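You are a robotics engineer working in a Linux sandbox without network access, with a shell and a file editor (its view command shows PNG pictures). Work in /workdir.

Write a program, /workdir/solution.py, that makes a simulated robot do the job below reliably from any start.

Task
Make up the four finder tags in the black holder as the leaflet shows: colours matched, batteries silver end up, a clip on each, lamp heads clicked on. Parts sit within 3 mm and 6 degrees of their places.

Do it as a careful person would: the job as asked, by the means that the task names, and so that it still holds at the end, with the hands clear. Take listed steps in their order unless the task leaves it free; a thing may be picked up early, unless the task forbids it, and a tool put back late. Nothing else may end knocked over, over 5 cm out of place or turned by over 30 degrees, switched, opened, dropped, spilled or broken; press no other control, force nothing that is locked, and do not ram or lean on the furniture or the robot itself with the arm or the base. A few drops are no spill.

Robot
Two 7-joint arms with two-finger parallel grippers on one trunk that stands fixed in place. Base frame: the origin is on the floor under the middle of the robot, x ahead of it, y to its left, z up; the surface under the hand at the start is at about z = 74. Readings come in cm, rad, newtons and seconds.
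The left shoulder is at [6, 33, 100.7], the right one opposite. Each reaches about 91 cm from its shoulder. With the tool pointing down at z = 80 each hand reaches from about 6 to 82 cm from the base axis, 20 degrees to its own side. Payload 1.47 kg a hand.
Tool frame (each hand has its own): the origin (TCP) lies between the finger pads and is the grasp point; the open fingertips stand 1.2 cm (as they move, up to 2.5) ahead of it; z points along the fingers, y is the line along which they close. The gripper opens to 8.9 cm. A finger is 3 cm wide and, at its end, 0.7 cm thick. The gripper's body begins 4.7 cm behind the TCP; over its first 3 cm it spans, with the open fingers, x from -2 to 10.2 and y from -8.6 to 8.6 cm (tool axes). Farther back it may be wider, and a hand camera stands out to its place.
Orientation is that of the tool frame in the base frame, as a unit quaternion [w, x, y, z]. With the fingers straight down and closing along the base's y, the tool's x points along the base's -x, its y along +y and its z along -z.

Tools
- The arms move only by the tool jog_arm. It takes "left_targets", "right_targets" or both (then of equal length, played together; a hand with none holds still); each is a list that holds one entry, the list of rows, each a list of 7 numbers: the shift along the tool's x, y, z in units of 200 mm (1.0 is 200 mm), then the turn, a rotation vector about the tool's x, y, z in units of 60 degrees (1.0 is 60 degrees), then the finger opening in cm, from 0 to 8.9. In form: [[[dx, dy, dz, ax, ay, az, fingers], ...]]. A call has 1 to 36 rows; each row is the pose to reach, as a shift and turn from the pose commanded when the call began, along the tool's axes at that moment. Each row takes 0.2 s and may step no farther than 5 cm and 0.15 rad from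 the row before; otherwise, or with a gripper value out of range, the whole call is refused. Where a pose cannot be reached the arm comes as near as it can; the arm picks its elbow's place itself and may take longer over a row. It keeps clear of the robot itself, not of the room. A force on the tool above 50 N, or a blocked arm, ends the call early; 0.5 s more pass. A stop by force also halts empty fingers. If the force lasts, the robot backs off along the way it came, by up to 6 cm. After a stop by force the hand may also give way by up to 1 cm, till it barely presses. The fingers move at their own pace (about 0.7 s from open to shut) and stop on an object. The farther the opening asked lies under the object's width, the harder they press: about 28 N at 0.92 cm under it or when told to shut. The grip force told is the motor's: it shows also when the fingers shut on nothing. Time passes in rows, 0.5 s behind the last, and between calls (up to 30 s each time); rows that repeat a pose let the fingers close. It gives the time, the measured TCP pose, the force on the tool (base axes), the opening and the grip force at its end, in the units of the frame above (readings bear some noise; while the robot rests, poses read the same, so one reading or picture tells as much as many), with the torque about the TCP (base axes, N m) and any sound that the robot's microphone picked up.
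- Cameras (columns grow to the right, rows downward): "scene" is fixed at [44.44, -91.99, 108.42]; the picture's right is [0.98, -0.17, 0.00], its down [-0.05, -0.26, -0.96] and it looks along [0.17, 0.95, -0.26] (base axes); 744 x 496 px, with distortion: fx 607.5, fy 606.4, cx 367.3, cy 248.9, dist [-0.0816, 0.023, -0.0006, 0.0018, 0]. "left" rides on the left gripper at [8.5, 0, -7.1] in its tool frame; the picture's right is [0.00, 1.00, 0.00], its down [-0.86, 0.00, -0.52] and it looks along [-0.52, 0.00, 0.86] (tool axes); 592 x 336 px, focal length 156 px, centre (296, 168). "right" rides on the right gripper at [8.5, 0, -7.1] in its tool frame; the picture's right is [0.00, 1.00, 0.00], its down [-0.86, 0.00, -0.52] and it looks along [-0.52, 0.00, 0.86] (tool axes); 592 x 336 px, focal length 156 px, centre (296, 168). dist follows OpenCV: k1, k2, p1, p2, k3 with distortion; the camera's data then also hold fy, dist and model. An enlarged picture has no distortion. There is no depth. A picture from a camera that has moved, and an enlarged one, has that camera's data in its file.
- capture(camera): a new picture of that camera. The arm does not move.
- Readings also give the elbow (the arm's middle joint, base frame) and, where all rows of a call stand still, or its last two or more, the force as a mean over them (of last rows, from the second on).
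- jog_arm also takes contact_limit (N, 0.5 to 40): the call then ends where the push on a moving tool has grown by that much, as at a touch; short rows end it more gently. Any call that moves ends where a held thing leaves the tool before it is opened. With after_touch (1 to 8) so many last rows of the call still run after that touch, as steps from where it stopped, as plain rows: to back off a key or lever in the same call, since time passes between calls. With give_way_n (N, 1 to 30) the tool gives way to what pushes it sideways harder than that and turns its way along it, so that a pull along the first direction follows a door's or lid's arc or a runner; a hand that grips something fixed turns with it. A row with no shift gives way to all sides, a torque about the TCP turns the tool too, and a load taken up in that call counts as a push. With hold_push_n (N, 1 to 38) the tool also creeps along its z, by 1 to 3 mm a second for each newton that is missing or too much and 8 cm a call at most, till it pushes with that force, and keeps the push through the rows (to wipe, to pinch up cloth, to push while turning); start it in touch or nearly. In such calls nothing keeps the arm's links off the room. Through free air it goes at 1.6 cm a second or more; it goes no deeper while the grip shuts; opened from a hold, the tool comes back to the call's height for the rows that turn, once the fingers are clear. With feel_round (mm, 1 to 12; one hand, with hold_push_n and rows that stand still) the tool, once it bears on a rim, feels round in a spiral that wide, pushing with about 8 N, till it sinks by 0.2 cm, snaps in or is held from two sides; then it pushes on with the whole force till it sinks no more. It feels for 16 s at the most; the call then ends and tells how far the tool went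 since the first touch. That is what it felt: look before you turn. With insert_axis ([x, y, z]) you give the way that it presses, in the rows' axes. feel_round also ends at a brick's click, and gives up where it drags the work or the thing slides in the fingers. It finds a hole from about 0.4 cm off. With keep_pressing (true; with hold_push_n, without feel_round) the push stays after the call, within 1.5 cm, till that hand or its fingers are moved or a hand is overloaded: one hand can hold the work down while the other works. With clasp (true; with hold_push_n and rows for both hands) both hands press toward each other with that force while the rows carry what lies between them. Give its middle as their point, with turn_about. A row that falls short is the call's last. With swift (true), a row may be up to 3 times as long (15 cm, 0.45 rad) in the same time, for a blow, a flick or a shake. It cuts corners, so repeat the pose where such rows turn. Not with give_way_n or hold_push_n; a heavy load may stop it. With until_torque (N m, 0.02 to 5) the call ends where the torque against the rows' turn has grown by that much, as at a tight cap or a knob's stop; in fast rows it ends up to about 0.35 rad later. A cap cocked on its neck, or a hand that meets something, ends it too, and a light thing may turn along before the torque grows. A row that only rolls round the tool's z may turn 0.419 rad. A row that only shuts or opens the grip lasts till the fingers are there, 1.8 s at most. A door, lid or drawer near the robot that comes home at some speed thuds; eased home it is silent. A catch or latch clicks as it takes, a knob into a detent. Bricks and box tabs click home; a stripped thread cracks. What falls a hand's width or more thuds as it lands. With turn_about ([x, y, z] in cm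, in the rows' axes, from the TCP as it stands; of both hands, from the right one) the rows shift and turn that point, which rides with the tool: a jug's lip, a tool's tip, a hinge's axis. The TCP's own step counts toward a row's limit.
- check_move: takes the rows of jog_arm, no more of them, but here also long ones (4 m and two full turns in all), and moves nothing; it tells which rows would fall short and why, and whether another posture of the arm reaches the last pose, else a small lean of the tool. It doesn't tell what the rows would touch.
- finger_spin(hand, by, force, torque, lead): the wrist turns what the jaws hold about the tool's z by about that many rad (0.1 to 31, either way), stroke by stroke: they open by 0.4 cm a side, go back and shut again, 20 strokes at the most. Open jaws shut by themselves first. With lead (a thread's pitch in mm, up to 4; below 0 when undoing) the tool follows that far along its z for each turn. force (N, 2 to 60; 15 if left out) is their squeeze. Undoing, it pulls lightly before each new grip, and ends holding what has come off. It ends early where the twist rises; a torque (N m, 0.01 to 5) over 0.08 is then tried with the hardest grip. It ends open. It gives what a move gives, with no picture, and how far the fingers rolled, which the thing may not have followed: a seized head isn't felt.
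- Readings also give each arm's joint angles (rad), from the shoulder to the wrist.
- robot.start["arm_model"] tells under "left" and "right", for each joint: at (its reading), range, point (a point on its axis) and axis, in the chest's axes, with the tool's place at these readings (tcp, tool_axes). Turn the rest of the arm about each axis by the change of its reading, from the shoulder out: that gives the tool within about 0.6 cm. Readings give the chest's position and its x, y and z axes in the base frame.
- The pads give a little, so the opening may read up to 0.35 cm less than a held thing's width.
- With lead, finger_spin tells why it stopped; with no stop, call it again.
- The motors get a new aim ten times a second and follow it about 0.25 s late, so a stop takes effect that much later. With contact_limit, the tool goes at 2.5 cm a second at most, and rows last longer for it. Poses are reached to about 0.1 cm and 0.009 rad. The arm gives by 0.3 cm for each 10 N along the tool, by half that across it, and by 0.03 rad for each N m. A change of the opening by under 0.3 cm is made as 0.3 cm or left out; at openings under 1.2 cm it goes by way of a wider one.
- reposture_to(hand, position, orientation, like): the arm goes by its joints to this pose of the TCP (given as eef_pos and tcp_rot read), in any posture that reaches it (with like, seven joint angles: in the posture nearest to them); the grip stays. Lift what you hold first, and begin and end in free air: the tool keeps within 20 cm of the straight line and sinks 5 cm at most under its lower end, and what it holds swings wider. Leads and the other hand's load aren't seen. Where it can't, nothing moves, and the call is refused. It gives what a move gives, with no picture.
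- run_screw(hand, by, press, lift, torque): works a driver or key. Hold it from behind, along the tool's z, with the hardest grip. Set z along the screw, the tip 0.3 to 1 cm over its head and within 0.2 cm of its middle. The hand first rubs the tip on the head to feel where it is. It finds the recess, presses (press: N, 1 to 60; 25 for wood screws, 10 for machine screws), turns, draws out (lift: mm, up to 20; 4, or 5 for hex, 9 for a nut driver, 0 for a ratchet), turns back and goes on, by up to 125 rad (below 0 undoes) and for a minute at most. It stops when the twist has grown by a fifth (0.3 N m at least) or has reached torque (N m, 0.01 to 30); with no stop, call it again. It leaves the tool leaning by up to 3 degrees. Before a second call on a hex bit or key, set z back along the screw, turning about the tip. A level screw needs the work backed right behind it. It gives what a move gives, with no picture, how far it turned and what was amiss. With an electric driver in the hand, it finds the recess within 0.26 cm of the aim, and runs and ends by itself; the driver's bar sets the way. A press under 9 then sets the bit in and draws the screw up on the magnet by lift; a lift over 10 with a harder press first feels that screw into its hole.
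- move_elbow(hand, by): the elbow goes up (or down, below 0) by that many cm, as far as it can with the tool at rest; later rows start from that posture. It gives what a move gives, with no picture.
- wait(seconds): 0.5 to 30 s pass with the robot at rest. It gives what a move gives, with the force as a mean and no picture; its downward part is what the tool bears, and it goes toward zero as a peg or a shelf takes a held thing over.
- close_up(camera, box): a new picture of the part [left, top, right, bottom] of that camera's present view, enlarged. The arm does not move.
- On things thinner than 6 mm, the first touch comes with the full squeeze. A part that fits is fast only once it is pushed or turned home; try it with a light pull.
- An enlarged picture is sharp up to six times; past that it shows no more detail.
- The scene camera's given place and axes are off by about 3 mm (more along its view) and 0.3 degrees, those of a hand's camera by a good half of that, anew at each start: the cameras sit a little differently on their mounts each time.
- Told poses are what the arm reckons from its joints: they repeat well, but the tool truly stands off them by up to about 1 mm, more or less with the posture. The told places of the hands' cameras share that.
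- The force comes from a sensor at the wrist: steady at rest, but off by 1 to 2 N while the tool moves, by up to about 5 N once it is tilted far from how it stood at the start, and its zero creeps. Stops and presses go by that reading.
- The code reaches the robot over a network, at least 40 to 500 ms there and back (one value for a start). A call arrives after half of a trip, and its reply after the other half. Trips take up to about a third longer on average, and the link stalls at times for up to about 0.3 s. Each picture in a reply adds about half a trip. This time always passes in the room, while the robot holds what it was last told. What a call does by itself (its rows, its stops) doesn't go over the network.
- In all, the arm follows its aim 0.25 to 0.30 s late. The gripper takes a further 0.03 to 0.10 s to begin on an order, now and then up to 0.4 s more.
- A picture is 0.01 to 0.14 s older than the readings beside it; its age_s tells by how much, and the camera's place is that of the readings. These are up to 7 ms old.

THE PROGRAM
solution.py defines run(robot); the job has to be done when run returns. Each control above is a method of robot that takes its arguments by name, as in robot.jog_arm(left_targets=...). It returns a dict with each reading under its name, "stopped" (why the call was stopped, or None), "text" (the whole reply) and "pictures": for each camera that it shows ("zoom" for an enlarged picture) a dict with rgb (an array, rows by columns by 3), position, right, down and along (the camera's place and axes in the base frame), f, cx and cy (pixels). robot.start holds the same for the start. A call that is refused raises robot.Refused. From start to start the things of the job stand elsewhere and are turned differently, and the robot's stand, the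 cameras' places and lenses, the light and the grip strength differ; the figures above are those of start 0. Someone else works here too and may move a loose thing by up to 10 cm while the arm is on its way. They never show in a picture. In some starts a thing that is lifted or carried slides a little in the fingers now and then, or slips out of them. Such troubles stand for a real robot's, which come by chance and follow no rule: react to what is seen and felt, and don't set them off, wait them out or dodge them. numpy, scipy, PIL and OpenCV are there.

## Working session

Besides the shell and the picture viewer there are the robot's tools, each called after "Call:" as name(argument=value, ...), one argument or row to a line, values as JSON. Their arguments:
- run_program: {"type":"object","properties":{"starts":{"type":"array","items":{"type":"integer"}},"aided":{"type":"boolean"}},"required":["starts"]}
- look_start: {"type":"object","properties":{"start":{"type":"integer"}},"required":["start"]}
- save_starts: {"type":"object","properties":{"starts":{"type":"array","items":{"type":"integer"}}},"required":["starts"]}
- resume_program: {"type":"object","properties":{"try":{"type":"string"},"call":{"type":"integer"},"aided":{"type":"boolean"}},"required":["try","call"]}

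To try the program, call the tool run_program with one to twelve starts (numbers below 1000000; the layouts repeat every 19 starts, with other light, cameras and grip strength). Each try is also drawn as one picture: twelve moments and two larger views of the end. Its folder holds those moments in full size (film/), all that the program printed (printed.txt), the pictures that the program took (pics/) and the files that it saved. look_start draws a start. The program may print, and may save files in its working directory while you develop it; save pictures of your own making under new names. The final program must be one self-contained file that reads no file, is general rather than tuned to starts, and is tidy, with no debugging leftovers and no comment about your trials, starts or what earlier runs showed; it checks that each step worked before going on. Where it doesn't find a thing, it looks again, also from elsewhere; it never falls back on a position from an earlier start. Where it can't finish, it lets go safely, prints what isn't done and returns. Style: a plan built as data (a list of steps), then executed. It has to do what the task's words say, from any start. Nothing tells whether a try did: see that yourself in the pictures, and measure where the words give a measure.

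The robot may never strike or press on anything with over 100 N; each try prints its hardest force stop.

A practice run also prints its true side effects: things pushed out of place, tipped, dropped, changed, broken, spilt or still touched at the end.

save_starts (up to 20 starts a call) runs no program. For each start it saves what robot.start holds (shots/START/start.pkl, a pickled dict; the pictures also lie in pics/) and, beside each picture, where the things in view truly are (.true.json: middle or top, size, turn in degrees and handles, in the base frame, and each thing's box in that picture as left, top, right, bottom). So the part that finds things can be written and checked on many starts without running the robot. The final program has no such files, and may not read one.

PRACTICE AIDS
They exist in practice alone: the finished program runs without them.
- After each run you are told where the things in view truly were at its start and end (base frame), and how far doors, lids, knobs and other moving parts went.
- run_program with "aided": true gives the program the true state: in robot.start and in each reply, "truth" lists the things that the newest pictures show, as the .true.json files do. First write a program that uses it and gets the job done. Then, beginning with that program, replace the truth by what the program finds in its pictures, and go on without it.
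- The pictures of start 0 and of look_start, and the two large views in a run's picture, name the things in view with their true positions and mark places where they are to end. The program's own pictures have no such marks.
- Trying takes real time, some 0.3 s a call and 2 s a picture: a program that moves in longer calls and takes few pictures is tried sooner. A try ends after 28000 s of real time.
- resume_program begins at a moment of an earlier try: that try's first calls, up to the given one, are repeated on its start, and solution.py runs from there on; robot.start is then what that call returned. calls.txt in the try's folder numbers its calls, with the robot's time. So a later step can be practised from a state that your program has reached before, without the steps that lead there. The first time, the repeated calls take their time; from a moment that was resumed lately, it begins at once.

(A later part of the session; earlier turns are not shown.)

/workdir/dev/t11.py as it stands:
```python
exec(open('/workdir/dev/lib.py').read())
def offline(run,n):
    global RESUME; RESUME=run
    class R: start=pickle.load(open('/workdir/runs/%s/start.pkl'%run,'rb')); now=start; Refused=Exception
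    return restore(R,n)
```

Call:
run_program(
  starts=[157,149,153,158],
  aided=true,
)

```text
start 157: the program ran to its end; ended at 430 s after 211 calls; force stops 0; side effects: none; picture: runs/035_start157/film.png
truly, at the start (base frame, cm): tag barrel middle [40.4, 12.1, 77.2], turned 89.0 degrees; battery middle [46.1, 23.3, 76.7], turned -90.0 degrees; parcel clip middle [43.3, 1.4, 74.4], turned 109.0 degrees; tag barrel middle [35.0, 23.1, 77.2], turned -152.0 degrees; battery middle [46.1, 18.1, 76.7], turned -90.0 degrees; parcel clip middle [36.0, 16.2, 74.4], turned -70.0 degrees; tag barrel middle [38.4, -4.9, 77.2], turned -129.0 degrees; battery middle [46.1, 12.9, 76.7], turned -90.0 degrees; parcel clip middle [59.7, -18.0, 74.4], turned -168.0 degrees; tag barrel middle [32.0, -4.4, 77.2], turned 1.0 degrees; battery middle [46.1, 7.7, 76.7], turned -90.0 degrees; parcel clip middle [32.0, -22.2, 74.4], turned -167.0 degrees; lamp head middle [55.1, -23.8, 75.3], turned -102.0 degrees; lamp head middle [40.0, -25.4, 75.3], turned 125.0 degrees; lamp head middle [34.3, -14.0, 75.3], turned -16.0 degrees; lamp head middle [39.2, -20.0, 75.3], turned -130.0 degrees
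truly, at the end (base frame, cm): tag barrel middle [40.4, 12.1, 77.2], turned 89.0 degrees; battery middle [46.1, 23.3, 76.7], turned -90.0 degrees; parcel clip middle [43.3, 1.4, 74.4], turned 109.0 degrees; tag barrel middle [35.0, 23.1, 77.2], turned -152.0 degrees; battery middle [46.1, 18.1, 76.7], turned -90.0 degrees; parcel clip middle [36.0, 16.2, 74.4], turned -70.0 degrees; tag barrel middle [35.0, 1.9, 75.1], turned 150.0 degrees; battery middle [46.1, 12.9, 76.7], turned -90.0 degrees; parcel clip middle [59.7, -18.0, 74.4], turned -168.0 degrees; tag barrel middle [32.0, -4.4, 77.2], turned 1.0 degrees; battery middle [46.1, 7.7, 76.7], turned -90.0 degrees; parcel clip middle [32.0, -22.2, 74.4], turned -167.0 degrees; lamp head middle [55.1, -23.8, 75.3], turned -102.0 degrees; lamp head middle [40.0, -25.4, 75.3], turned 125.0 degrees; lamp head middle [34.3, -14.0, 75.3], turned -16.0 degrees; lamp head middle [39.2, -20.0, 75.3], turned -130.0 degrees
there is no way to take a barrel for the green tag; trying again
there is no way to take a barrel for the green tag; trying again
there is no way to take a barrel for the green tag; trying again
there is no way to take a barrel for the green tag; trying again
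there is no way to take a barrel for the green tag
Not done: barrel of the red tag, battery of the red tag, clip of the red tag, lamp head of the red tag, barrel of the yellow tag, battery of the yellow tag, clip of the yellow tag, lamp head of the yellow tag, barrel of the green tag, battery of the green tag, clip of the green tag, lamp head of the green tag, barrel of the blue tag, battery of the blue tag, clip of the blue tag, lamp head of the blue tag
cut by the dev guard

start 149: the program ran to its end; ended at 65 s after 27 calls; force stops 0; side effects: none; picture: runs/035_start149/film.png
truly, at the start (base frame, cm): tag barrel middle [38.5, 14.0, 77.2], turned 71.0 degrees; battery middle [46.1, 23.3, 76.7], turned -90.0 degrees; parcel clip middle [42.5, 19.4, 74.4], turned 3.0 degrees; tag barrel middle [54.3, 25.5, 77.2], turned 119.0 degrees; battery middle [46.1, 18.1, 76.7], turned -90.0 degrees; parcel clip middle [39.1, -16.7, 74.4], turned -60.0 degrees; tag barrel middle [49.1, 10.4, 77.2], turned -80.0 degrees; battery middle [46.1, 12.9, 76.7], turned -90.0 degrees; parcel clip middle [36.1, -7.8, 74.4], turned -61.0 degrees; tag barrel middle [49.6, 3.3, 77.2], turned -10.0 degrees; battery middle [46.1, 7.7, 76.7], turned -90.0 degrees; parcel clip middle [32.0, -23.5, 74.4], turned -83.0 degrees; lamp head middle [50.8, 18.3, 75.3], turned 29.0 degrees; lamp head middle [61.1, -22.2, 75.3], turned -60.0 degrees; lamp head middle [55.0, -18.4, 75.3], turned 103.0 degrees; lamp head middle [40.0, 3.7, 75.3], turned -100.0 degrees
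truly, at the end (base frame, cm): tag barrel middle [38.5, 14.0, 77.2], turned 71.0 degrees; battery middle [46.1, 23.3, 76.7], turned -90.0 degrees; parcel clip middle [42.5, 19.4, 74.4], turned 3.0 degrees; tag barrel middle [54.3, 25.5, 77.2], turned 119.0 degrees; battery middle [46.1, 18.1, 76.7], turned -90.0 degrees; parcel clip middle [39.1, -16.7, 74.4], turned -60.0 degrees; tag barrel middle [49.1, 10.4, 77.2], turned -80.0 degrees; battery middle [46.1, 12.9, 76.7], turned -90.0 degrees; parcel clip middle [36.1, -7.8, 74.4], turned -61.0 degrees; tag barrel middle [49.6, 3.3, 77.2], turned -10.0 degrees; battery middle [46.1, 7.7, 76.7], turned -90.0 degrees; parcel clip middle [32.0, -23.5, 74.4], turned -83.0 degrees; lamp head middle [50.8, 18.3, 75.3], turned 29.0 degrees; lamp head middle [61.1, -22.2, 75.3], turned -60.0 degrees; lamp head middle [55.0, -18.4, 75.3], turned 103.0 degrees; lamp head middle [40.0, 3.7, 75.3], turned -100.0 degrees
'NoneType' object has no attribute 'arm'; trying again
'NoneType' object has no attribute 'arm'; trying again
'NoneType' object has no attribute 'arm'; trying again
'NoneType' object has no attribute 'arm'; trying again
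'NoneType' object has no attribute 'arm'
Not done: barrel of the red tag, battery of the red tag, clip of the red tag, lamp head of the red tag, barrel of the yellow tag, battery of the yellow tag, clip of the yellow tag, lamp head of the yellow tag, barrel of the green tag, battery of the green tag, clip of the green tag, lamp head of the green tag, barrel of the blue tag, battery of the blue tag, clip of the blue tag, lamp head of the blue tag
cut by the dev guard

start 153: the program ran to its end; ended at 760 s after 315 calls; force stops 0; side effects: none; picture: runs/035_start153/film.png
truly, at the start (base frame, cm): tag barrel middle [67.2, -1.9, 77.2], turned -130.0 degrees; battery middle [61.1, 18.3, 76.7], turned -90.0 degrees; parcel clip middle [66.5, 2.7, 75.2], turned 27.0 degrees; tag barrel middle [64.4, 8.0, 77.2], turned -5.0 degrees; battery middle [61.1, 13.1, 76.7], turned -90.0 degrees; parcel clip middle [46.6, 0.8, 74.4], turned 28.0 degrees; tag barrel middle [63.6, 27.8, 77.2], turned 99.0 degrees; battery middle [61.1, 7.9, 76.7], turned -90.0 degrees; parcel clip middle [52.3, -23.9, 74.4], turned -144.0 degrees; tag barrel middle [48.8, -13.7, 77.2], turned 130.0 degrees; battery middle [61.1, 2.7, 76.7], turned -90.0 degrees; parcel clip middle [63.5, -14.4, 75.7], turned 43.0 degrees; lamp head middle [54.4, 2.4, 75.3], turned -28.0 degrees; lamp head middle [71.0, -22.6, 75.3], turned -40.0 degrees; lamp head middle [52.0, -6.4, 75.3], turned 119.0 degrees; lamp head middle [63.3, -6.8, 75.3], turned -139.0 degrees
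truly, at the end (base frame, cm): tag barrel middle [67.2, -1.9, 77.2], turned -130.0 degrees; battery middle [61.1, 18.3, 76.7], turned -90.0 degrees; parcel clip middle [66.5, 2.7, 75.2], turned 27.0 degrees; tag barrel middle [64.4, 8.0, 77.2], turned -5.0 degrees; battery middle [61.1, 13.1, 76.7], turned -90.0 degrees; parcel clip middle [46.6, 0.8, 74.4], turned 28.0 degrees; tag barrel middle [72.1, -7.0, 77.8], turned 169.0 degrees; battery middle [61.1, 7.9, 76.7], turned -90.0 degrees; parcel clip middle [72.0, -7.1, 78.7], turned -90.0 degrees; tag barrel middle [48.8, -13.7, 77.2], turned 130.0 degrees; battery middle [72.1, -7.0, 79.6], turned -99.0 degrees; parcel clip middle [63.5, -14.4, 75.7], turned 43.0 degrees; lamp head middle [54.4, 2.4, 75.3], turned -28.0 degrees; lamp head middle [71.0, -22.6, 75.3], turned -40.0 degrees; lamp head middle [50.4, -64.9, 75.3], turned -18.0 degrees; lamp head middle [63.3, -6.8, 75.3], turned -139.0 degrees
no lamp head for the green tag is to be seen
Not done: barrel of the red tag, battery of the red tag, clip of the red tag, lamp head of the red tag, barrel of the yellow tag, battery of the yellow tag, clip of the yellow tag, lamp head of the yellow tag, lamp head of the green tag, barrel of the blue tag, battery of the blue tag, clip of the blue tag, lamp head of the blue tag
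cut by the dev guard

start 158: the program ran to its end; ended at 63 s after 26 calls; force stops 0; side effects: none; picture: runs/035_start158/film.png
truly, at the start (base frame, cm): tag barrel middle [31.9, 27.8, 77.2], turned 158.0 degrees; battery middle [46.1, 18.3, 76.7], turned -90.0 degrees; parcel clip middle [42.5, -4.5, 74.4], turned 100.0 degrees; tag barrel middle [51.1, 3.6, 77.2], turned 143.0 degrees; battery middle [46.1, 13.1, 76.7], turned -90.0 degrees; parcel clip middle [31.6, -11.9, 74.4], turned 15.0 degrees; tag barrel middle [51.1, 13.9, 77.2], turned -82.0 degrees; battery middle [46.1, 7.9, 76.7], turned -90.0 degrees; parcel clip middle [32.5, -20.8, 74.4], turned 118.0 degrees; tag barrel middle [32.9, 14.8, 77.2], turned -175.0 degrees; battery middle [46.1, 2.7, 76.7], turned -90.0 degrees; parcel clip middle [35.1, 5.4, 74.4], turned 58.0 degrees; lamp head middle [52.1, -5.2, 75.3], turned -96.0 degrees; lamp head middle [37.6, -7.6, 75.3], turned -106.0 degrees; lamp head middle [50.2, -18.5, 75.3], turned 65.0 degrees; lamp head middle [39.9, -18.0, 75.3], turned 87.0 degrees
truly, at the end (base frame, cm): tag barrel middle [31.9, 27.8, 77.2], turned 158.0 degrees; battery middle [46.1, 18.3, 76.7], turned -90.0 degrees; parcel clip middle [42.5, -4.5, 74.4], turned 100.0 degrees; tag barrel middle [51.1, 3.6, 77.2], turned 143.0 degrees; battery middle [46.1, 13.1, 76.7], turned -90.0 degrees; parcel clip middle [31.6, -11.9, 74.4], turned 15.0 degrees; tag barrel middle [51.1, 13.9, 77.2], turned -82.0 degrees; battery middle [46.1, 7.9, 76.7], turned -90.0 degrees; parcel clip middle [32.5, -20.8, 74.4], turned 118.0 degrees; tag barrel middle [32.9, 14.8, 77.2], turned -175.0 degrees; battery middle [46.1, 2.7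, 76.7], turned -90.0 degrees; parcel clip middle [35.1, 5.4, 74.4], turned 58.0 degrees; lamp head middle [52.1, -5.2, 75.3], turned -96.0 degrees; lamp head middle [37.6, -7.6, 75.3], turned -106.0 degrees; lamp head middle [50.2, -18.5, 75.3], turned 65.0 degrees; lamp head middle [39.9, -18.0, 75.3], turned 87.0 degrees
'NoneType' object has no attribute 'arm'; trying again
'NoneType' object has no attribute 'arm'; trying again
'NoneType' object has no attribute 'arm'; trying again
'NoneType' object has no attribute 'arm'; trying again
'NoneType' object has no attribute 'arm'
Not done: barrel of the red tag, battery of the red tag, clip of the red tag, lamp head of the red tag, barrel of the yellow tag, battery of the yellow tag, clip of the yellow tag, lamp head of the yellow tag, barrel of the green tag, battery of the green tag, clip of the green tag, lamp head of the green tag, barrel of the blue tag, battery of the blue tag, clip of the blue tag, lamp head of the blue tag
cut by the dev guard
```

```bash
cd /workdir && grep -v '^   #\|^   view' runs/035_start157/log.txt | sed -n '25,140p' | cut -c1-190
```

```text
track green barrel 0.916 157.594 [0.015 0.002 -0.022] 0.118
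load green barrel 0.840 140.593 [0.030 0.008 -0.029] [-0.062 0.066 -0.306] true-est(tool) [0.101 0.019 0.060] tilt 0 vs 0.3
load green barrel 0.663 139.659 [-0.003 -0.004 0.001] [0.010 -0.034 0.050] true-est(tool) [-0.081 -0.043 -0.079] tilt 90 vs 89.9
lost green barrel
battery rack 0.465 [49.12 -48.24 73.91]z[0.000 0.000 1.000]x[1.000 0.005 -0.000]
stray green barrel [39.92 -33.14 77.11] 0.896 2
  not easy None [2.4]
  not easy None [2.4]
MOVE green green barrel right aside 3.097 [38.88 -34.17 77.08]z[-0.003 -0.002 -1.000]x[-0.867 -0.498 0.004] lean 90.000 0.900 spin 0.000
calibrate right [0.451 0.029 -0.233] [0.001 0.003 0.000] 0.753
track green barrel 0.857 175.115 [0.079 -0.002 -0.045] 0.324
track green barrel 0.873 176.431 [-0.012 -0.006 0.043] 0.229
load green barrel 0.731 178.295 [0.008 0.001 -0.020] [-0.002 -0.180 -0.390] true-est(tool) [-0.002 0.032 -0.108] tilt 90 vs 90.0
load green barrel 0.755 178.133 [-0.006 0.001 -0.003] [-0.001 -0.218 -0.251] true-est(tool) [0.024 -0.078 -0.042] tilt 90 vs 90.5
inspect green barrel 0.888 [33.50 -0.897 75.02]z[0.501 0.865 -0.004]x[0.002 0.004 1.000]
  not easy None [1.0]
MOVE green green barrel right aside 1.672 [34.76 1.274 77.10]z[-0.002 -0.004 -1.000]x[0.501 0.865 -0.004] lean 90.000 0.900 spin 0.000
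track green barrel 0.869 174.999 [-0.042 -0.024 -0.032] 0.118
track green barrel 0.880 176.339 [0.020 0.027 0.032] 0.056
load green barrel 0.735 178.383 [0.034 -0.003 -0.053] [-0.001 0.109 -0.423] true-est(tool) [0.007 -0.020 -0.066] tilt 90 vs 90.4
load green barrel 0.745 177.760 [-0.006 0.001 0.003] [0.000 -0.068 -0.035] true-est(tool) [0.107 -0.046 -0.006] tilt 90 vs 90.3
inspect green barrel 0.889 [33.46 -0.904 75.03]z[0.503 0.864 -0.004]x[0.002 0.003 1.000]
  not easy None [0.9]
MOVE green green barrel right aside 1.652 [34.73 1.263 77.11]z[-0.002 -0.003 -1.000]x[0.503 0.864 -0.004] lean 90.000 0.900 spin 0.000
track green barrel 0.873 174.909 [-0.039 -0.008 -0.043] 0.106
track green barrel 0.870 176.095 [0.008 0.028 0.055] 0.048
load green barrel 0.720 178.300 [0.012 0.000 -0.030] [0.000 0.291 -0.020] true-est(tool) [0.036 0.030 -0.040] tilt 90 vs 90.2
load green barrel 0.719 177.907 [-0.013 -0.001 0.010] [-0.000 -0.096 -0.116] true-est(tool) [0.056 -0.050 -0.041] tilt 90 vs 90.2
inspect green barrel 0.884 [33.44 -0.875 75.03]z[0.504 0.864 -0.005]x[0.003 0.004 1.000]
  not easy None [0.9]
MOVE green green barrel right aside 1.654 [34.70 1.294 77.11]z[-0.003 -0.004 -1.000]x[0.504 0.864 -0.005] lean 90.000 0.900 spin 0.000
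track green barrel 0.857 175.912 [-0.059 -0.012 -0.023] 0.062
track green barrel 0.874 175.651 [0.022 -0.012 0.022] 0.119
load green barrel 0.724 178.353 [0.028 -0.003 -0.030] [-0.000 0.107 -0.030] true-est(tool) [0.086 -0.036 -0.057] tilt 90 vs 90.3
load green barrel 0.731 177.995 [-0.010 0.001 0.013] [-0.000 -0.046 -0.092] true-est(tool) [0.069 -0.069 -0.041] tilt 90 vs 90.2
inspect green barrel 0.890 [33.46 -0.901 75.02]z[0.506 0.863 -0.002]x[0.001 0.001 1.000]
  not easy None [0.9]
MOVE green green barrel right aside 1.655 [34.72 1.258 77.11]z[-0.001 -0.001 -1.000]x[0.506 0.863 -0.002] lean 90.000 0.900 spin 0.000
track green barrel 0.868 175.067 [-0.045 0.002 -0.023] 0.248
track green barrel 0.868 176.004 [0.009 0.021 0.031] 0.027
load green barrel 0.747 178.260 [-0.000 -0.002 -0.040] [-0.001 0.066 0.161] true-est(tool) [0.062 -0.074 -0.054] tilt 90 vs 90.3
load green barrel 0.753 177.959 [-0.010 0.004 0.011] [0.000 -0.147 -0.116] true-est(tool) [0.016 0.013 -0.087] tilt 90 vs 90.4
inspect green barrel 0.894 [33.50 -0.874 75.04]z[0.498 0.867 -0.006]x[0.003 0.005 1.000]
  not easy None [0.9]
MOVE green green barrel right aside 1.648 [34.76 1.304 77.12]z[-0.003 -0.005 -1.000]x[0.498 0.867 -0.006] lean 90.000 0.900 spin 0.000
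track green barrel 0.863 175.046 [-0.049 -0.015 -0.033] 0.019
track green barrel 0.870 176.249 [0.018 0.001 0.024] 0.030
load green barrel 0.735 178.730 [0.044 0.001 -0.081] [0.001 0.216 0.371] true-est(tool) [0.112 -0.024 -0.036] tilt 90 vs 90.2
load green barrel 0.727 177.968 [-0.007 0.003 0.003] [-0.000 -0.127 -0.244] true-est(tool) [0.082 -0.075 -0.077] tilt 90 vs 90.3
inspect green barrel 0.884 [33.45 -0.917 75.01]z[0.499 0.866 -0.003]x[0.001 0.002 1.000]
  not easy None [1.0]
TROUBLE there is no way to take a barrel for the green tag 
inspect green barrel 0.887 [33.44 -0.925 75.02]z[0.500 0.866 -0.003]x[0.002 0.003 1.000]
  not easy None [0.9]
TROUBLE there is no way to take a barrel for the green tag 
inspect green barrel 0.884 [33.45 -0.916 75.02]z[0.500 0.866 -0.003]x[0.002 0.003 1.000]
  not easy None [0.9]
TROUBLE there is no way to take a barrel for the green tag 
inspect green barrel 0.888 [33.45 -0.926 75.03]z[0.499 0.867 -0.005]x[0.002 0.004 1.000]
  not easy None [0.9]
TROUBLE there is no way to take a barrel for the green tag 
inspect green barrel 0.890 [33.45 -0.919 75.03]z[0.499 0.866 -0.003]x[0.002 0.003 1.000]
  not easy None [0.9]
TROUBLE there is no way to take a barrel for the green tag 
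HOPELESS there is no way to take a barrel for the green tag
real seconds 406.125 cpu 127.904
```

```bash
cd /workdir && grep -v '^   #\|^   view' runs/035_start153/log.txt | grep -n 'EDGE\|stray\|lost\|MOVE\|TROUBLE\|HOPE\|not easy\|find green' | cut -c1-190
```

```text
12:find green barrel [63.69 27.58 77.16] 0.896
16:find green lamp head [51.79 -6.367 75.22] 0.823
33:lost clip
35:lost clip
38:lost clip
39:EDGE -35.024 [53.14 -39.02 73.96]
44:lost green barrel
58:stray green barrel [53.33 -38.03 75.05] 0.919 2
59:  not easy 21.246 [1.1]
60:  not easy 21.246 [1.1]
63:  not easy 21.358 [1.1]
66:  not easy 21.358 [1.1]
67:MOVE green clip right aside 3.304 [52.98 -24.71 77.04]z[-0.003 0.014 -1.000]x[0.590 -0.808 -0.013] lean 42.000 0.900 spin 0.000
76:  not easy 21.358 [1.1]
79:  not easy 16.456 [1.0]
80:MOVE green green barrel right fit 16.456 [53.56 -31.02 77.05]z[-0.004 0.345 -0.938]x[0.012 -0.938 -0.345] lean 70.000 0.900 spin 0.000
94:EDGE -55.924 [50.23 -64.92 73.96]
99:lost green lamp head
102:find green lamp head [60.87 -53.05 75.22] 0.000
103:find green lamp head [60.52 -50.25 75.22] 0.032
104:find green lamp head [42.56 -33.48 75.22] 0.318
105:find green lamp head [44.66 -35.93 75.22] 0.311
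106:find green lamp head [42.56 30.22 75.22] 0.276
107:find green lamp head [42.56 34.07 75.22] 0.312
108:MOVE green battery right fit 0.254 [60.81 2.507 79.80]z[0.156 0.083 -0.984]x[0.852 0.493 0.177] lean 10.000 0.900 spin 0.000
122:MOVE green clip left fit 3.412 [53.84 18.96 77.02]z[-0.014 0.004 -1.000]x[1.000 0.018 -0.014] lean 42.000 0.900 spin 0.000
140:find green lamp head [42.56 -33.48 75.22] 0.334
141:find green lamp head [42.56 -29.28 75.22] 0.346
142:find green lamp head [44.66 -35.93 75.22] 0.273
143:find green lamp head [42.56 -4.426 75.22] 0.276
144:find green lamp head [42.56 -9.676 75.22] 0.341
145:find green lamp head [42.56 13.07 75.22] 0.285
146:find green lamp head [42.56 -25.78 75.22] 0.350
148:lost green lamp head
149:find green lamp head [42.71 -33.48 75.22] 0.298
150:find green lamp head [42.71 -36.28 75.22] 0.295
151:find green lamp head [81.21 29.87 75.22] 0.327
152:find green lamp head [58.41 -35.93 76.09] 0.227
153:HOPELESS no lamp head for the green tag is to be seen
```

View /workdir/runs/035_start157/film.png

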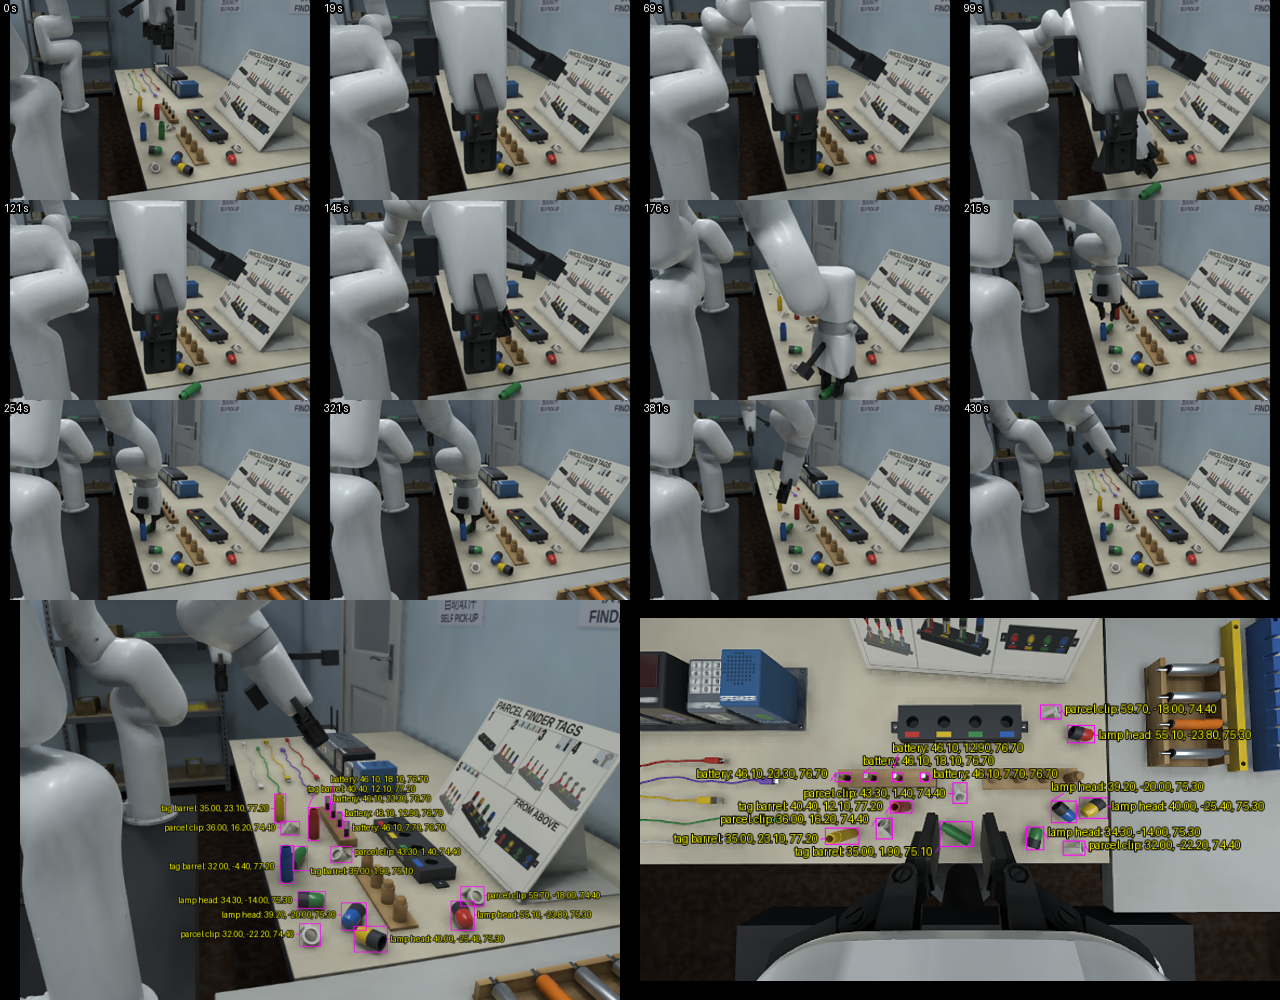

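```bash
cd /workdir && for f in dev/t1[2-8].py; do echo "== $f"; head -c 700 $f; done; sed -n '/^# -* grips/,$p' src/f_planner.py
```

```text
== dev/t12.py
# slide search: false switches with the true prior, recovery with a perturbed prior (stand-off views)
exec(open('/workdir/dev/lib.py').read())
import re
IN_HAND=(0.12, 0.05, 0.12, 0.03, 0.05, 0.04); SLID=(0.4,0.05,0.4,0.03,0.2,0.04)
rng=np.random.default_rng(0)
def measure(part,view,at,known):
    q0,a0=judge(part,[view],at,IN_HAND,0.2,known,held=True); l0=part.last
    best=(0,None,None)
    for s in slides(part.shape,view,at):
        q,a=judge(part,[view],s,SLID,0.2,known,held=True)
        if best[2] is None or part.last[0]>best[2][0]: best=(q,a,part.last)
    return (q0,a0,l0),best
def diff(part,a,b): return np.linalg.norm(apply(a,part.shape.middle)-apply(b,part.shape.middle)), (gap(a,b== dev/t13.py
# planner on dropped parts: every rest, random place and heading
exec(open('dev/t5.py').read().split("if __name__")[0])
rng=np.random.default_rng(int(sys.argv[1]))
def sim(j,kind,c):
    o=[]
    for k in range(5):
        try: m,fits=j.choose(kind,c,False)
        except (Trouble,Hopeless) as e: o.append('XX'); break
        j.arm=m.arm; g=m.grip.part
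        o.append('%s%s %.1f a%d t%d s%d'%('' if fits else 'ASIDE '+m.part.name[-4:]+' ',m.arm.side[0],m.cost,np.degrees(np.arctan2(g[0,2],-g[2,2])),np.degrees(np.arccos(np.clip(-m.tool[2,2],-1,1))),np.degrees(np.arcsin(np.clip(g[1,0],-1,1))) if kind is CLIPS else 0))
        if fits: break
        m.part.at=m.goals[best_setting(m.arm,g,m.grip.== dev/t14.py
exec(open('dev/t5.py').read().split("if __name__")[0])
j=job_of(5)
for p in j.parts: p.at=None
for c in COLOURS:
    p=next(p for p in j.parts if p.shape is BARREL and p.colour==c); p.at=j.holder.at@pose((0,HOLE_PLACES[c],.6)); p.tag=c
def desc(m):
    g=m.grip.part; return '%.1f a%d t%d s%d'%(m.cost,np.degrees(np.arctan2(g[0,2],-g[2,2])),np.degrees(np.arccos(np.clip(-m.tool[2,2],-1,1))),np.degrees(np.arcsin(np.clip(g[1,0],-1,1))))
for kind,rs in ((BARRELS,[2]),(BATTERIES,[1,2]),(CLIPS,[0,2,3,4,5]),(HEADS,[2])):
    for r in rs:
      for hd in (0,2):
        rest=(RESTS[kind.shape]+[resting(HEAD,EZ)])[r]
        p=Thing('x',kind.shape,None,shifted(pose(rotation=turn(EZ*hd))@rest,apply(j.hol== dev/t15.py
exec(open('/workdir/dev/t11.py').read())
run='015_start9'
for n in (243,248,253,263):
    job=offline(run,n); v=load('runs/'+run,n)
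    part=job.fitted(CLIPS,'red'); base,place=job.seat(CLIPS,'red'); home=base.at@place; part.at=home; o=[]
    for a in range(-36,37,12):
        q,at=judge(part,[v],home@pose(rotation=turn(EZ*a*DEG)),(0.15,0.15,0.2,0.03,0.03,0.2),0.2,job.things(part))
        o.append('%.2f(%.2f %.2f) %.0f'%(q,part.last[0],part.last[1],job.twist(at)/DEG))
    print(n,' | '.join(o))
for n in (13,16):
    job=offline(run,n); v=load('runs/'+run,n)
    print(n,[(np.round(p.middle[:2]).tolist(),np.round(agreement(p,p.at,[v],job.things(p)),2).tolist()) for p in job.parts if p.shape i== dev/t16.py
# planner sim from the state of a real run after its survey: python dev/t16.py RUN[:view]...
exec(open('/workdir/dev/t11.py').read())
DEV['echo']=False
def sim(j,label):
    for kind in (BARRELS,BATTERIES,CLIPS,HEADS):
        o=[]; t0=time.time()
        for patient in(True,False):
            for c in COLOURS:
                for k in range(6):
                    if j.fitted(kind,c): break
                    try:
                        m=j.clear_hole(c,patient) if kind is BARRELS else None
                        m,fits=(m,False) if m else j.choose(kind,c,patient)
                    except Later: break
                    except (Trouble,Hopeless) as e: o.append('XX '+c); break
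       == dev/t17.py
exec(open('dev/t5.py').read().split("if __name__")[0])
j=job_of(1)
for p in j.parts:
    if p.shape is BARREL: p.at=None
for p in j.parts:
    if p.shape is CLIP:
        o=j.options(p); print(fmt(p.at),len(o),[(round(float(m.cost),1),m.grip.rough) for m in o[:3]], [(m.cost if m else None) for m in (j.aside(p,o,22,True),)])
== dev/t18.py
# verify on absent parts: python dev/t18.py RUN...
exec(open('/workdir/dev/t11.py').read())
import re
DEV['echo']=False
out={}
for run in sys.argv[1:]:
    v=None; seen=set()
    for l in open('runs/%s/log.txt'%run):
        if l.startswith('   view'): v=int(l.split()[1]); continue
        if not l.startswith('verify') or v in seen: continue
        seen.add(v)
        view=load('runs/'+run,v); T,_=world(view)
        c=min(COLOURS,key=lambda c:np.linalg.norm(view.project(apply(T[0].at,(0,HOLE_PLACES[c],6)))[0]-view.size/2))
        b=next((t for t in T if t.shape is BARREL and t.tag==c),None)
        if b is None: continue
        for kind,place in((BATTERIES,pose(BARREL_FLOOR*EZ)),(CLIPS,p# ---------------------------------------------------------------- grips

Grip = namedtuple("Grip", "part width cost rough", defaults=(False,))
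Kind = namedtuple("Kind", "name shape grips mouth overhang play touch")
Move = namedtuple("Move", "cost arm part tool grip slack goals")
Push = namedtuple("Push", "cost arm part tool shift")
SLACKS = {0.9: 0.0, 0.45: 1.2}
CLIP_LEANS = np.arange(-168, 181, 15)


def grip_at(lean, spin, anchor, across, depth, width):
    """The part's pose in the tool's frame, when its anchor lies between the pads, depth behind the tips.

    At lean 0 the tool points down the part's axis; a positive lean turns the camera toward its top.
    """
    rotation = turn(EZ * spin) @ frame(-EZ, -EX) @ turn(EY * lean)
    return inverse(pose(anchor - rotation @ (across, 0, tip_reach(width) - depth), rotation))


def bite(part, width, line):
    """How much of a contact line lies well on the pads."""
    points = apply(part, np.linspace(*line, 41))
    behind = tip_reach(width) - points[:, 2]
    on_pads = (np.abs(points[:, 0]) < PAD_HALF_WIDTH - 0.12) & (behind > 0.25) & (behind < PAD_LENGTH)
    return on_pads.mean() * np.linalg.norm(line[1] - line[0])


def lean_cost(lean):
    """Aiming is surest where the camera looks nearly down the part's axis."""
    return float(np.clip(abs(lean - 45 * DEG) / (45 * DEG) - 0.4, 0, 1.5) ** 2)


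def round_grips(width, ends, heights, depths, least, enough):
    grips = []
    for lean, height, depth in itertools.product(np.arange(-170, 181, 10) * DEG, heights, depths):
        part = grip_at(lean, 0, height * EZ, 0, depth, width)
        held = bite(part, width, np.outer(ends, EZ))
        if held >= least:
            grips.append(Grip(part, width, 2 * max(1 - held / enough, 0) + lean_cost(lean)))
    return grips


def ring_grips():
    """A clip's ring has twelve flats: it sits firmly on these, and may roll off a corner."""
    holds = [(lean, across, depth) for lean in CLIP_LEANS
             for across, depth in ((0, 0.6), (0, 0.85), (0.7, 0.7), (-0.7, 0.7), (0, 1.1))]
    holds += [(lean, across, 0.22) for lean in (0, 180) for across in (0, 0.7, -0.7)]
    holds += [(lean, across, depth) for lean in CLIP_LEANS if 60 < abs(lean) < 120
              for across in (1.05, -1.05) for depth in (0.6, 0.4)]
    grips = []
    spins = {0: 1.4, 15: 0, -15: 0, 30: 1.6, -30: 1.6, 55: 1.8, -55: 1.8, 75: 2, -75: 2, 90: 1.4}
    for (angle, askew), half in itertools.product(spins.items(), (0, 180)):
        spin = (angle + half) * DEG
        closing = heading(spin + 90 * DEG)
        extent = CLIP.points @ closing
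        width, anchor = np.ptp(extent), RING_HEIGHT / 2 * EZ + closing * (extent.max() + extent.min()) / 2
        for lean, across, depth in holds:
            cost = askew + lean_cost(lean * DEG) + abs(depth - 0.85) + abs(across)
            part = grip_at(lean * DEG, spin, anchor, across, depth, width)
            grips.append(Grip(part, round(width, 2), cost, rough=abs(across) > 1 or abs(angle) == 75))
    return grips


def pinches(closing, width, faces):
    """Grips on two flat faces of a clip, given by points midway between them, where the rest leaves room."""
    anchor, grips = faces.mean(axis=0), []
    rest = CLIP.points[np.abs((CLIP.points - anchor) @ closing) > width / 2 + 0.02]
    for angle, side in itertools.product(np.arange(0, 360, 15) * DEG, (1, -1)):
        rotation = frame(side * closing)[:, [1, 2, 0]] @ turn(EY * angle)
        (x, _, z), (rest_x, _, rest_z) = ((faces - anchor) @ rotation).T, ((rest - anchor) @ rotation).T
        for across in np.arange(-7, 8) * 0.3:
            on_pads = np.abs(x - across) < PAD_HALF_WIDTH - 0.12
            deepest = rest_z[np.abs(rest_x - across) < PAD_HALF_WIDTH + 0.25].min(initial=z.max()) - 0.15
            for tip in np.arange(deepest, z.min(), -0.35):
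                held = np.mean(on_pads & (z < tip - 0.2))
                if held > 0.12:
                    tool = pose(anchor + rotation @ (across, 0, tip - tip_reach(width)), rotation)
                    grips.append(Grip(inverse(tool), width, 5 - 3 * min(held, 0.4), rough=True))
    return grips


def clip_grips():
    return (ring_grips() + pinches(EZ, RING_HEIGHT, rings(1.11, [RING_HEIGHT / 2], 48))
            + pinches(EY, 0.97, lattice([1.45], [0], np.linspace(-2.3, 0.6, 30))))


def end_grips(length, depth):
    """Grips from end to end, to free a lying part that has no room at its sides."""
    rotation = np.column_stack([-EY, EZ, -EX])
    tools = [pose(length / 2 * EZ - rotation @ (across, 0, tip_reach(length) - depth), rotation)
             for across in (-1.15, -0.6, 0, 0.6, 1.15)]
    return [Grip(inverse(tool), length, 4, rough=True) for tool in tools]


# A part meets the rim of its seat when it is mouth short of where it is let go, and is clear of the
# seat overhang higher up.  It goes in if it is off by no more than play, and is lowered with touch N.
BARRELS = Kind("barrel", BARREL, end_grips(BARREL_TOP, 0.7)
               + round_grips(2.18, (0.1, BARREL_SHOULDER), (2.5, 3.3, 4.0, 4.6), (0.4, 0.8, 1.2), 1.2, 2.0),
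               mouth=HOLDER_TOP - HOLE_FLOOR, overhang=0, play=0.15, touch=8)
BATTERIES = Kind("battery", BATTERY, end_grips(BATTERY_TOP, 0.33)
                 + round_grips(1.0, (0, 4.25), (2.2, 3.4, 3.8, 4.2), (0.33, 0.55, 0.8), 0.6, 1.2),
                 mouth=1.8, overhang=0, play=0.11, touch=4)
CLIPS = Kind("clip", CLIP, clip_grips(), mouth=BARREL_TOP - BARREL_SHOULDER, overhang=1.2, play=0.07, touch=2.5)
HEADS = Kind("lamp head", HEAD, end_grips(HEAD_TOP, 0.7)
             + round_grips(2.55, (0, 3.39), (1.5, 2.0, 2.5, 3.0), (0.2, 0.45, 0.7, 1.0), 1.3, 2.4),
             mouth=BARREL_TOP - BARREL_SHOULDER - RING_HEIGHT, overhang=0.8, play=0.1, touch=4)
KINDS = {kind.shape: kind for kind in (BARRELS, BATTERIES, CLIPS, HEADS)}


def spun(shape, at, step=15):
    """The poses that a part of this shape looks the same in."""
    if shape is CLIP:
        return at[None]
    at = pose(at[:3, 3], frame(at[:3, 2], EZ if abs(at[2, 2]) < 0.9 else EX))
    return np.array([at @ pose(rotation=turn(EZ * angle)) for angle in np.arange(0, 360, step) * DEG])


def slant_cost(tools):
    """Tools are best kept near upright, with the fingers closing level."""
    tilt, roll = np.arccos(np.clip(-tools[:, 2, 2], -1, 1)), np.abs(np.arcsin(np.clip(tools[:, 2, 1], -1, 1)))
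    cost = 0.5 * (tilt / (50 * DEG)) ** 3 + (roll / (12 * DEG)) ** 2 + 3 * (tilt > 82 * DEG)
    return np.where((tilt < 97 * DEG) & (roll < 35 * DEG), cost, np.inf)


def pick_options(part, terrain, arms, breadth):
    """The ways to take a part, as moves that have no goals yet; the cheapest first."""
    grips = KINDS[part.shape].grips
    poses = spun(part.shape, part.at)
    tools = (poses[None] @ np.array([inverse(grip.part) for grip in grips])[:, None]).reshape(-1, 4, 4)
    which = np.repeat(np.arange(len(grips)), len(poses))
    slant = slant_cost(tools)
    costs = slant + np.array([grip.cost for grip in grips])[which]
    for miss in part.misses:
        costs += 3 * ((np.linalg.norm(tools[:, :3, 3] - miss[:3, 3], axis=1) < 2.5)
                      & (np.einsum("nij,ij->n", tools[:, :3, :3], miss[:3, :3]) > 1 + 2 * np.cos(25 * DEG)))
    widths = np.array([grip.width for grip in grips])[which]
    tips = tools[:, 2, 3] + tools[:, 2, 2] * tip_reach(widths) - 1.6 * np.abs(tools[:, 2, 0])
    usable = np.flatnonzero((slant < 4.5) & (tips > terrain.ground.level + 0.08))
    usable = usable[np.argsort(costs[usable])[:breadth]]
    cramped, slacks = np.full(len(tools), np.inf), np.zeros(len(tools))
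    for width, (slack, extra) in itertools.product(set(widths[usable]), SLACKS.items()):
        some = usable[(widths[usable] == width) & (cramped[usable] > extra)]
        if len(some):
            cost = terrain.cost(tools[some], hand_points(round(width + slack, 1))) + extra
            slacks[some] = np.where(cost < cramped[some], slack, slacks[some])
            cramped[some] = np.minimum(cost, cramped[some])
    usable = usable[np.isfinite(cramped[usable])]
    moves = {}
    for arm, extra in arms.items() if len(usable) else ():
        raised = tools[usable] + pose(5 * EZ) - np.eye(4)
        totals = costs[usable] + cramped[usable] + arm.chain.solve(raised)[1] + extra
        for i, total in sorted(zip(usable, totals), key=lambda item: item[1]):
            if np.isfinite(total):
                moves.setdefault((arm, which[i]), Move(total, arm, part, tools[i], grips[which[i]], slacks[i], None))
    return sorted(moves.values(), key=lambda move: move.cost)


def best_setting(arm, held, width, goals, terrain, inertia=0.0):
    """Cost and index of the goal pose to which an arm brings a part best, held as it is.

    inertia is the cost of turning the tool by a rad from how it stands.
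    """
    tools = goals @ inverse(held)
    costs = slant_cost(tools)
    if inertia:
        costs += inertia * np.array([gap(tool, arm.tool)[1] for tool in tools])
    for stage in (lambda some: arm.chain.solve(some + pose(3 * EZ) - np.eye(4))[1],
                  lambda some: terrain.cost(some, hand_points(round(width + 0.8, 1))),
                  lambda some: 0.3 * terrain.cost(some, hand_points(round(width, 1)))):
        usable = np.isfinite(costs)
        if usable.any():
            costs[usable] += stage(tools[usable])
    return float(costs.min()), int(costs.argmin())


def best_move(options, goals, terrain, limit=np.inf):
    """The cheapest of the options, counting in what it costs to bring the part to one of the goals."""
    best, barred = None, set()
    for move in options:
        if move.cost >= limit:
            break
        key = move.arm, tuple(np.round(move.grip.part[:3, :3], 2).ravel())
        tools = goals @ inverse(move.grip.part)
        if key in barred or move.cost + slant_cost(tools).min() >= limit:
            continue
        cost = move.cost + best_setting(move.arm, move.grip.part, move.grip.width, goals, terrain)[0]
        if cost < limit:
            best, limit = move._replace(cost=cost, goals=goals), cost
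        elif not np.isfinite(cost) and not np.isfinite(move.arm.chain.solve(tools)[1] + slant_cost(tools)).any():
            barred.add(key)
    return best


def slideways(part, others, ground):
    """The shifts by which a part can be slid to where there is more room, each with its cost."""
    heights, room, points = ground.raster(others), ground.room(others), part.points
    lengths = np.arange(0, 8.1, 0.5)
    for way in map(heading, np.arange(0, 360, 15) * DEG):
        swept = points + lengths[:, None, None] * way
        hits = np.sum(heights[ground.cells(swept)] > swept[..., 2] - ground.level + 0.1, axis=1)
        rooms = np.minimum(room[ground.cells(swept)].min(axis=1), 2.2)
        costs = np.where(np.minimum.accumulate(hits <= hits[0]), 2 * (2.2 - rooms) + 0.2 * lengths, np.inf)
        rolling = 6 * np.linalg.norm(np.cross(way, part.at[:3, 2])) if part.shape in ROUND else 0
        if rooms[costs.argmin()] > rooms[0] + 0.6:
            yield lengths[costs.argmin()] * way, costs.min() + rolling


def pushes_by(part, shift, cost, ground):
    """The places behind a part from which the shut fingertips give it a shift; off its middle it may turn away."""
    way, tips = unit(shift), ground.level + 0.25
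    aside = np.cross(EZ, way)
    ahead, beside = np.array([way, aside]) @ (part.points[part.points[:, 2] > tips] - part.middle).T
    for quarter, side, space in itertools.product(range(4), np.arange(-7, 8) * 0.4, (0.3, 1.0)):
        half_depth, half_width = (0.72, 1.6) if quarter % 2 else (1.6, 0.72)
        lane = np.abs(beside - side) < half_width
        if lane.any() and np.ptp(beside[lane]) > 0.45:
            spot = part.middle + (ahead[lane].min() - half_depth - space) * way + side * aside
            tool = pose(np.r_[spot[:2], tips + tip_reach(0)], turn(EZ * quarter * 90 * DEG) @ frame(-EZ, way))
            yield Push(cost + (1 + 2 * abs(side)) / half_width, None, part, tool, shift + space * way)


def best_push(part, others, ground, arms):
    """The cheapest way to push a part into the open with the shut fingertips, or None."""
    pushes = [push for shift, cost in slideways(part, others, ground) for push in pushes_by(part, shift, cost, ground)]
    before, beside = Terrain(ground, others + [part]), Terrain(ground, others)
    cramped = before.cost(np.array([push.tool for push in pushes]), hand_points(0)) if pushes else []
    pushes = [push._replace(cost=push.cost + cost) for push, cost in zip(pushes, cramped) if np.isfinite(cost)]
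    if not pushes:
        return None
    starts, costs = np.array([push.tool for push in pushes]), np.array([push.cost for push in pushes])
    for share in np.linspace(0.2, 1, 5):
        ends = np.array([shifted(push.tool, share * push.shift) for push in pushes])
        costs += 0.4 * beside.cost(ends, hand_points(0))
    totals = np.array([costs + extra + np.maximum(arm.chain.solve(starts + pose(5 * EZ) - np.eye(4))[1],
                                                  arm.chain.solve(ends)[1]) for arm, extra in arms.items()])
    side, best = np.unravel_index(totals.argmin(), totals.shape)
    return pushes[best]._replace(cost=totals.min(), arm=list(arms)[side]) if np.isfinite(totals.min()) else None
```

```bash
cd /workdir && cat dev/t16.py; cat dev/t13.py; ls -d runs/033_* runs/031_* runs/02[4-7]_* | tr '\n' ' '
```

```text
# planner sim from the state of a real run after its survey: python dev/t16.py RUN[:view]...
exec(open('/workdir/dev/t11.py').read())
DEV['echo']=False
def sim(j,label):
    for kind in (BARRELS,BATTERIES,CLIPS,HEADS):
        o=[]; t0=time.time()
        for patient in(True,False):
            for c in COLOURS:
                for k in range(6):
                    if j.fitted(kind,c): break
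                    try:
                        m=j.clear_hole(c,patient) if kind is BARRELS else None
                        m,fits=(m,False) if m else j.choose(kind,c,patient)
                    except Later: break
                    except (Trouble,Hopeless) as e: o.append('XX '+c); break
                    j.arm=m.arm
                    if isinstance(m,Push):
                        o.append('ASIDE PUSH %s %.1f %s'%(m.arm.side[0],m.cost,fmt(m.shift))); m.part.at=shifted(m.part.at,m.shift-.5*unit(m.shift)); m.part.asides+=1; continue
                    g=m.grip.part
                    o.append('%s%s %s %.1f a%d t%d%s%s'%('' if fits else 'ASIDE '+m.part.name+' ',c[0],m.arm.side[0],m.cost,np.degrees(np.arctan2(g[0,2],-g[2,2])),np.degrees(np.arccos(min(-m.tool[2,2],1))),'' if m.slack>.5 else ' tight',' rough' if m.grip.rough else ''))
                    if fits: b,p=j.seat(kind,c); m.part.at=b.at@p; m.part.tag=c
                    else:
                        p=m.part; p.at=m.goals[best_setting(m.arm,g,m.grip.width,m.goals,j.terrain(p))[1]]; p.asides+=1
                        if p.shape is CLIP and p.at[2,2]>.99: r=RESTS[CLIP][0]; p.at=pose(np.r_[p.middle[:2],j.ground.level],turn(EZ*(np.arctan2(p.at[1,0],p.at[0,0])-np.arctan2(r[1,0],r[0,0]))))@r
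        hard=[x for x in o if 'XX' in x or 'ASIDE' in x or 'tight' in x or float(x.split()[2])>3.5]
        if hard: print(label,kind.name[:4],' | '.join(hard),'%.0fs'%(time.time()-t0),flush=True)
if __name__=='__main__':
    for a in sys.argv[1:]:
        if a.isdigit():
            exec(open('dev/t5.py').read().split("if __name__")[0].split('\n',1)[1]); j=job_of(int(a))
        else:
            run,_,n=a.partition(':'); n=int(n) if n else len(glob.glob('runs/%s/v*.pkl'%run))-1; j=offline(run,n)
        j.survey=lambda s:None; sim(j,a)
# planner on dropped parts: every rest, random place and heading
exec(open('dev/t5.py').read().split("if __name__")[0])
rng=np.random.default_rng(int(sys.argv[1]))
def sim(j,kind,c):
    o=[]
    for k in range(5):
        try: m,fits=j.choose(kind,c,False)
        except (Trouble,Hopeless) as e: o.append('XX'); break
        j.arm=m.arm; g=m.grip.part
        o.append('%s%s %.1f a%d t%d s%d'%('' if fits else 'ASIDE '+m.part.name[-4:]+' ',m.arm.side[0],m.cost,np.degrees(np.arctan2(g[0,2],-g[2,2])),np.degrees(np.arccos(np.clip(-m.tool[2,2],-1,1))),np.degrees(np.arcsin(np.clip(g[1,0],-1,1))) if kind is CLIPS else 0))
        if fits: break
        m.part.at=m.goals[best_setting(m.arm,g,m.grip.width,m.goals,j.terrain(m.part))[1]]; m.part.asides+=1; m.part.at[2,3]-=m.part.points[:,2].min()-j.ground.level
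    return ', '.join(o)
for kind in (BARRELS,BATTERIES,CLIPS,HEADS):
    rests=RESTS[kind.shape]+([resting(HEAD,EZ)] if kind is HEADS else [])
    for r,rest in enumerate(rests):
        out=[]
        for rep in range(2):
            j=job_of(int(rng.choice([2,4,5,6,8]))); c=COLOURS[rng.integers(4)]; j.survey=lambda s:None
            for k in (BARRELS,BATTERIES,CLIPS,HEADS):
                for cc in COLOURS:
                    if k is kind and cc==c: continue
                    p=next((p for p in j.parts if p.shape is k.shape and not p.tag and p.colour in (None,cc)),None)
                    b,pl=j.seat(k,cc); p.at=b.at@pl; p.tag=cc
                if k is kind: break
            p=next(p for p in j.parts if p.shape is kind.shape and not p.tag); p.at=None
            while True:
                s=apply(j.holder.at,(rng.uniform(-25,2),rng.uniform(-30,30),0)); at=shifted(pose(rotation=turn(EZ*rng.uniform(0,7)))@rest,s)
                P=apply(at,p.shape.points)
                if j.ground.bare[j.ground.cells(P)].all() and not cv2.dilate(j.ground.raster(j.things()),disc(1,CELL))[j.ground.cells(P)].any(): break
            at[2,3]+=j.ground.level-P[:,2].min(); p.at=at; t0=time.time(); out.append(sim(j,kind,c)+' (%.0fs)'%(time.time()-t0))
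        print(kind.name,r,' | '.join(out),flush=True)
runs/024_start59 runs/024_start60 runs/024_start61 runs/024_start62 runs/024_start63 runs/024_start64 runs/024_start65 runs/024_start66 runs/024_start67 runs/024_start69 runs/024_start74 runs/024_start85 runs/025_start63 runs/026_start67 runs/027_start62 runs/027_start63 runs/027_start67 runs/027_start70 runs/027_start71 runs/027_start72 runs/027_start75 runs/027_start76 runs/027_start77 runs/027_start78 runs/027_start79 runs/027_start86 runs/031_start114 runs/031_start125 runs/031_start126 runs/031_start133 runs/033_start136 runs/033_start137 runs/033_start138 runs/033_start139 runs/033_start140 runs/033_start141 runs/033_start142 runs/033_start143 runs/033_start144 runs/033_start145 runs/033_start146 runs/033_start147 
```

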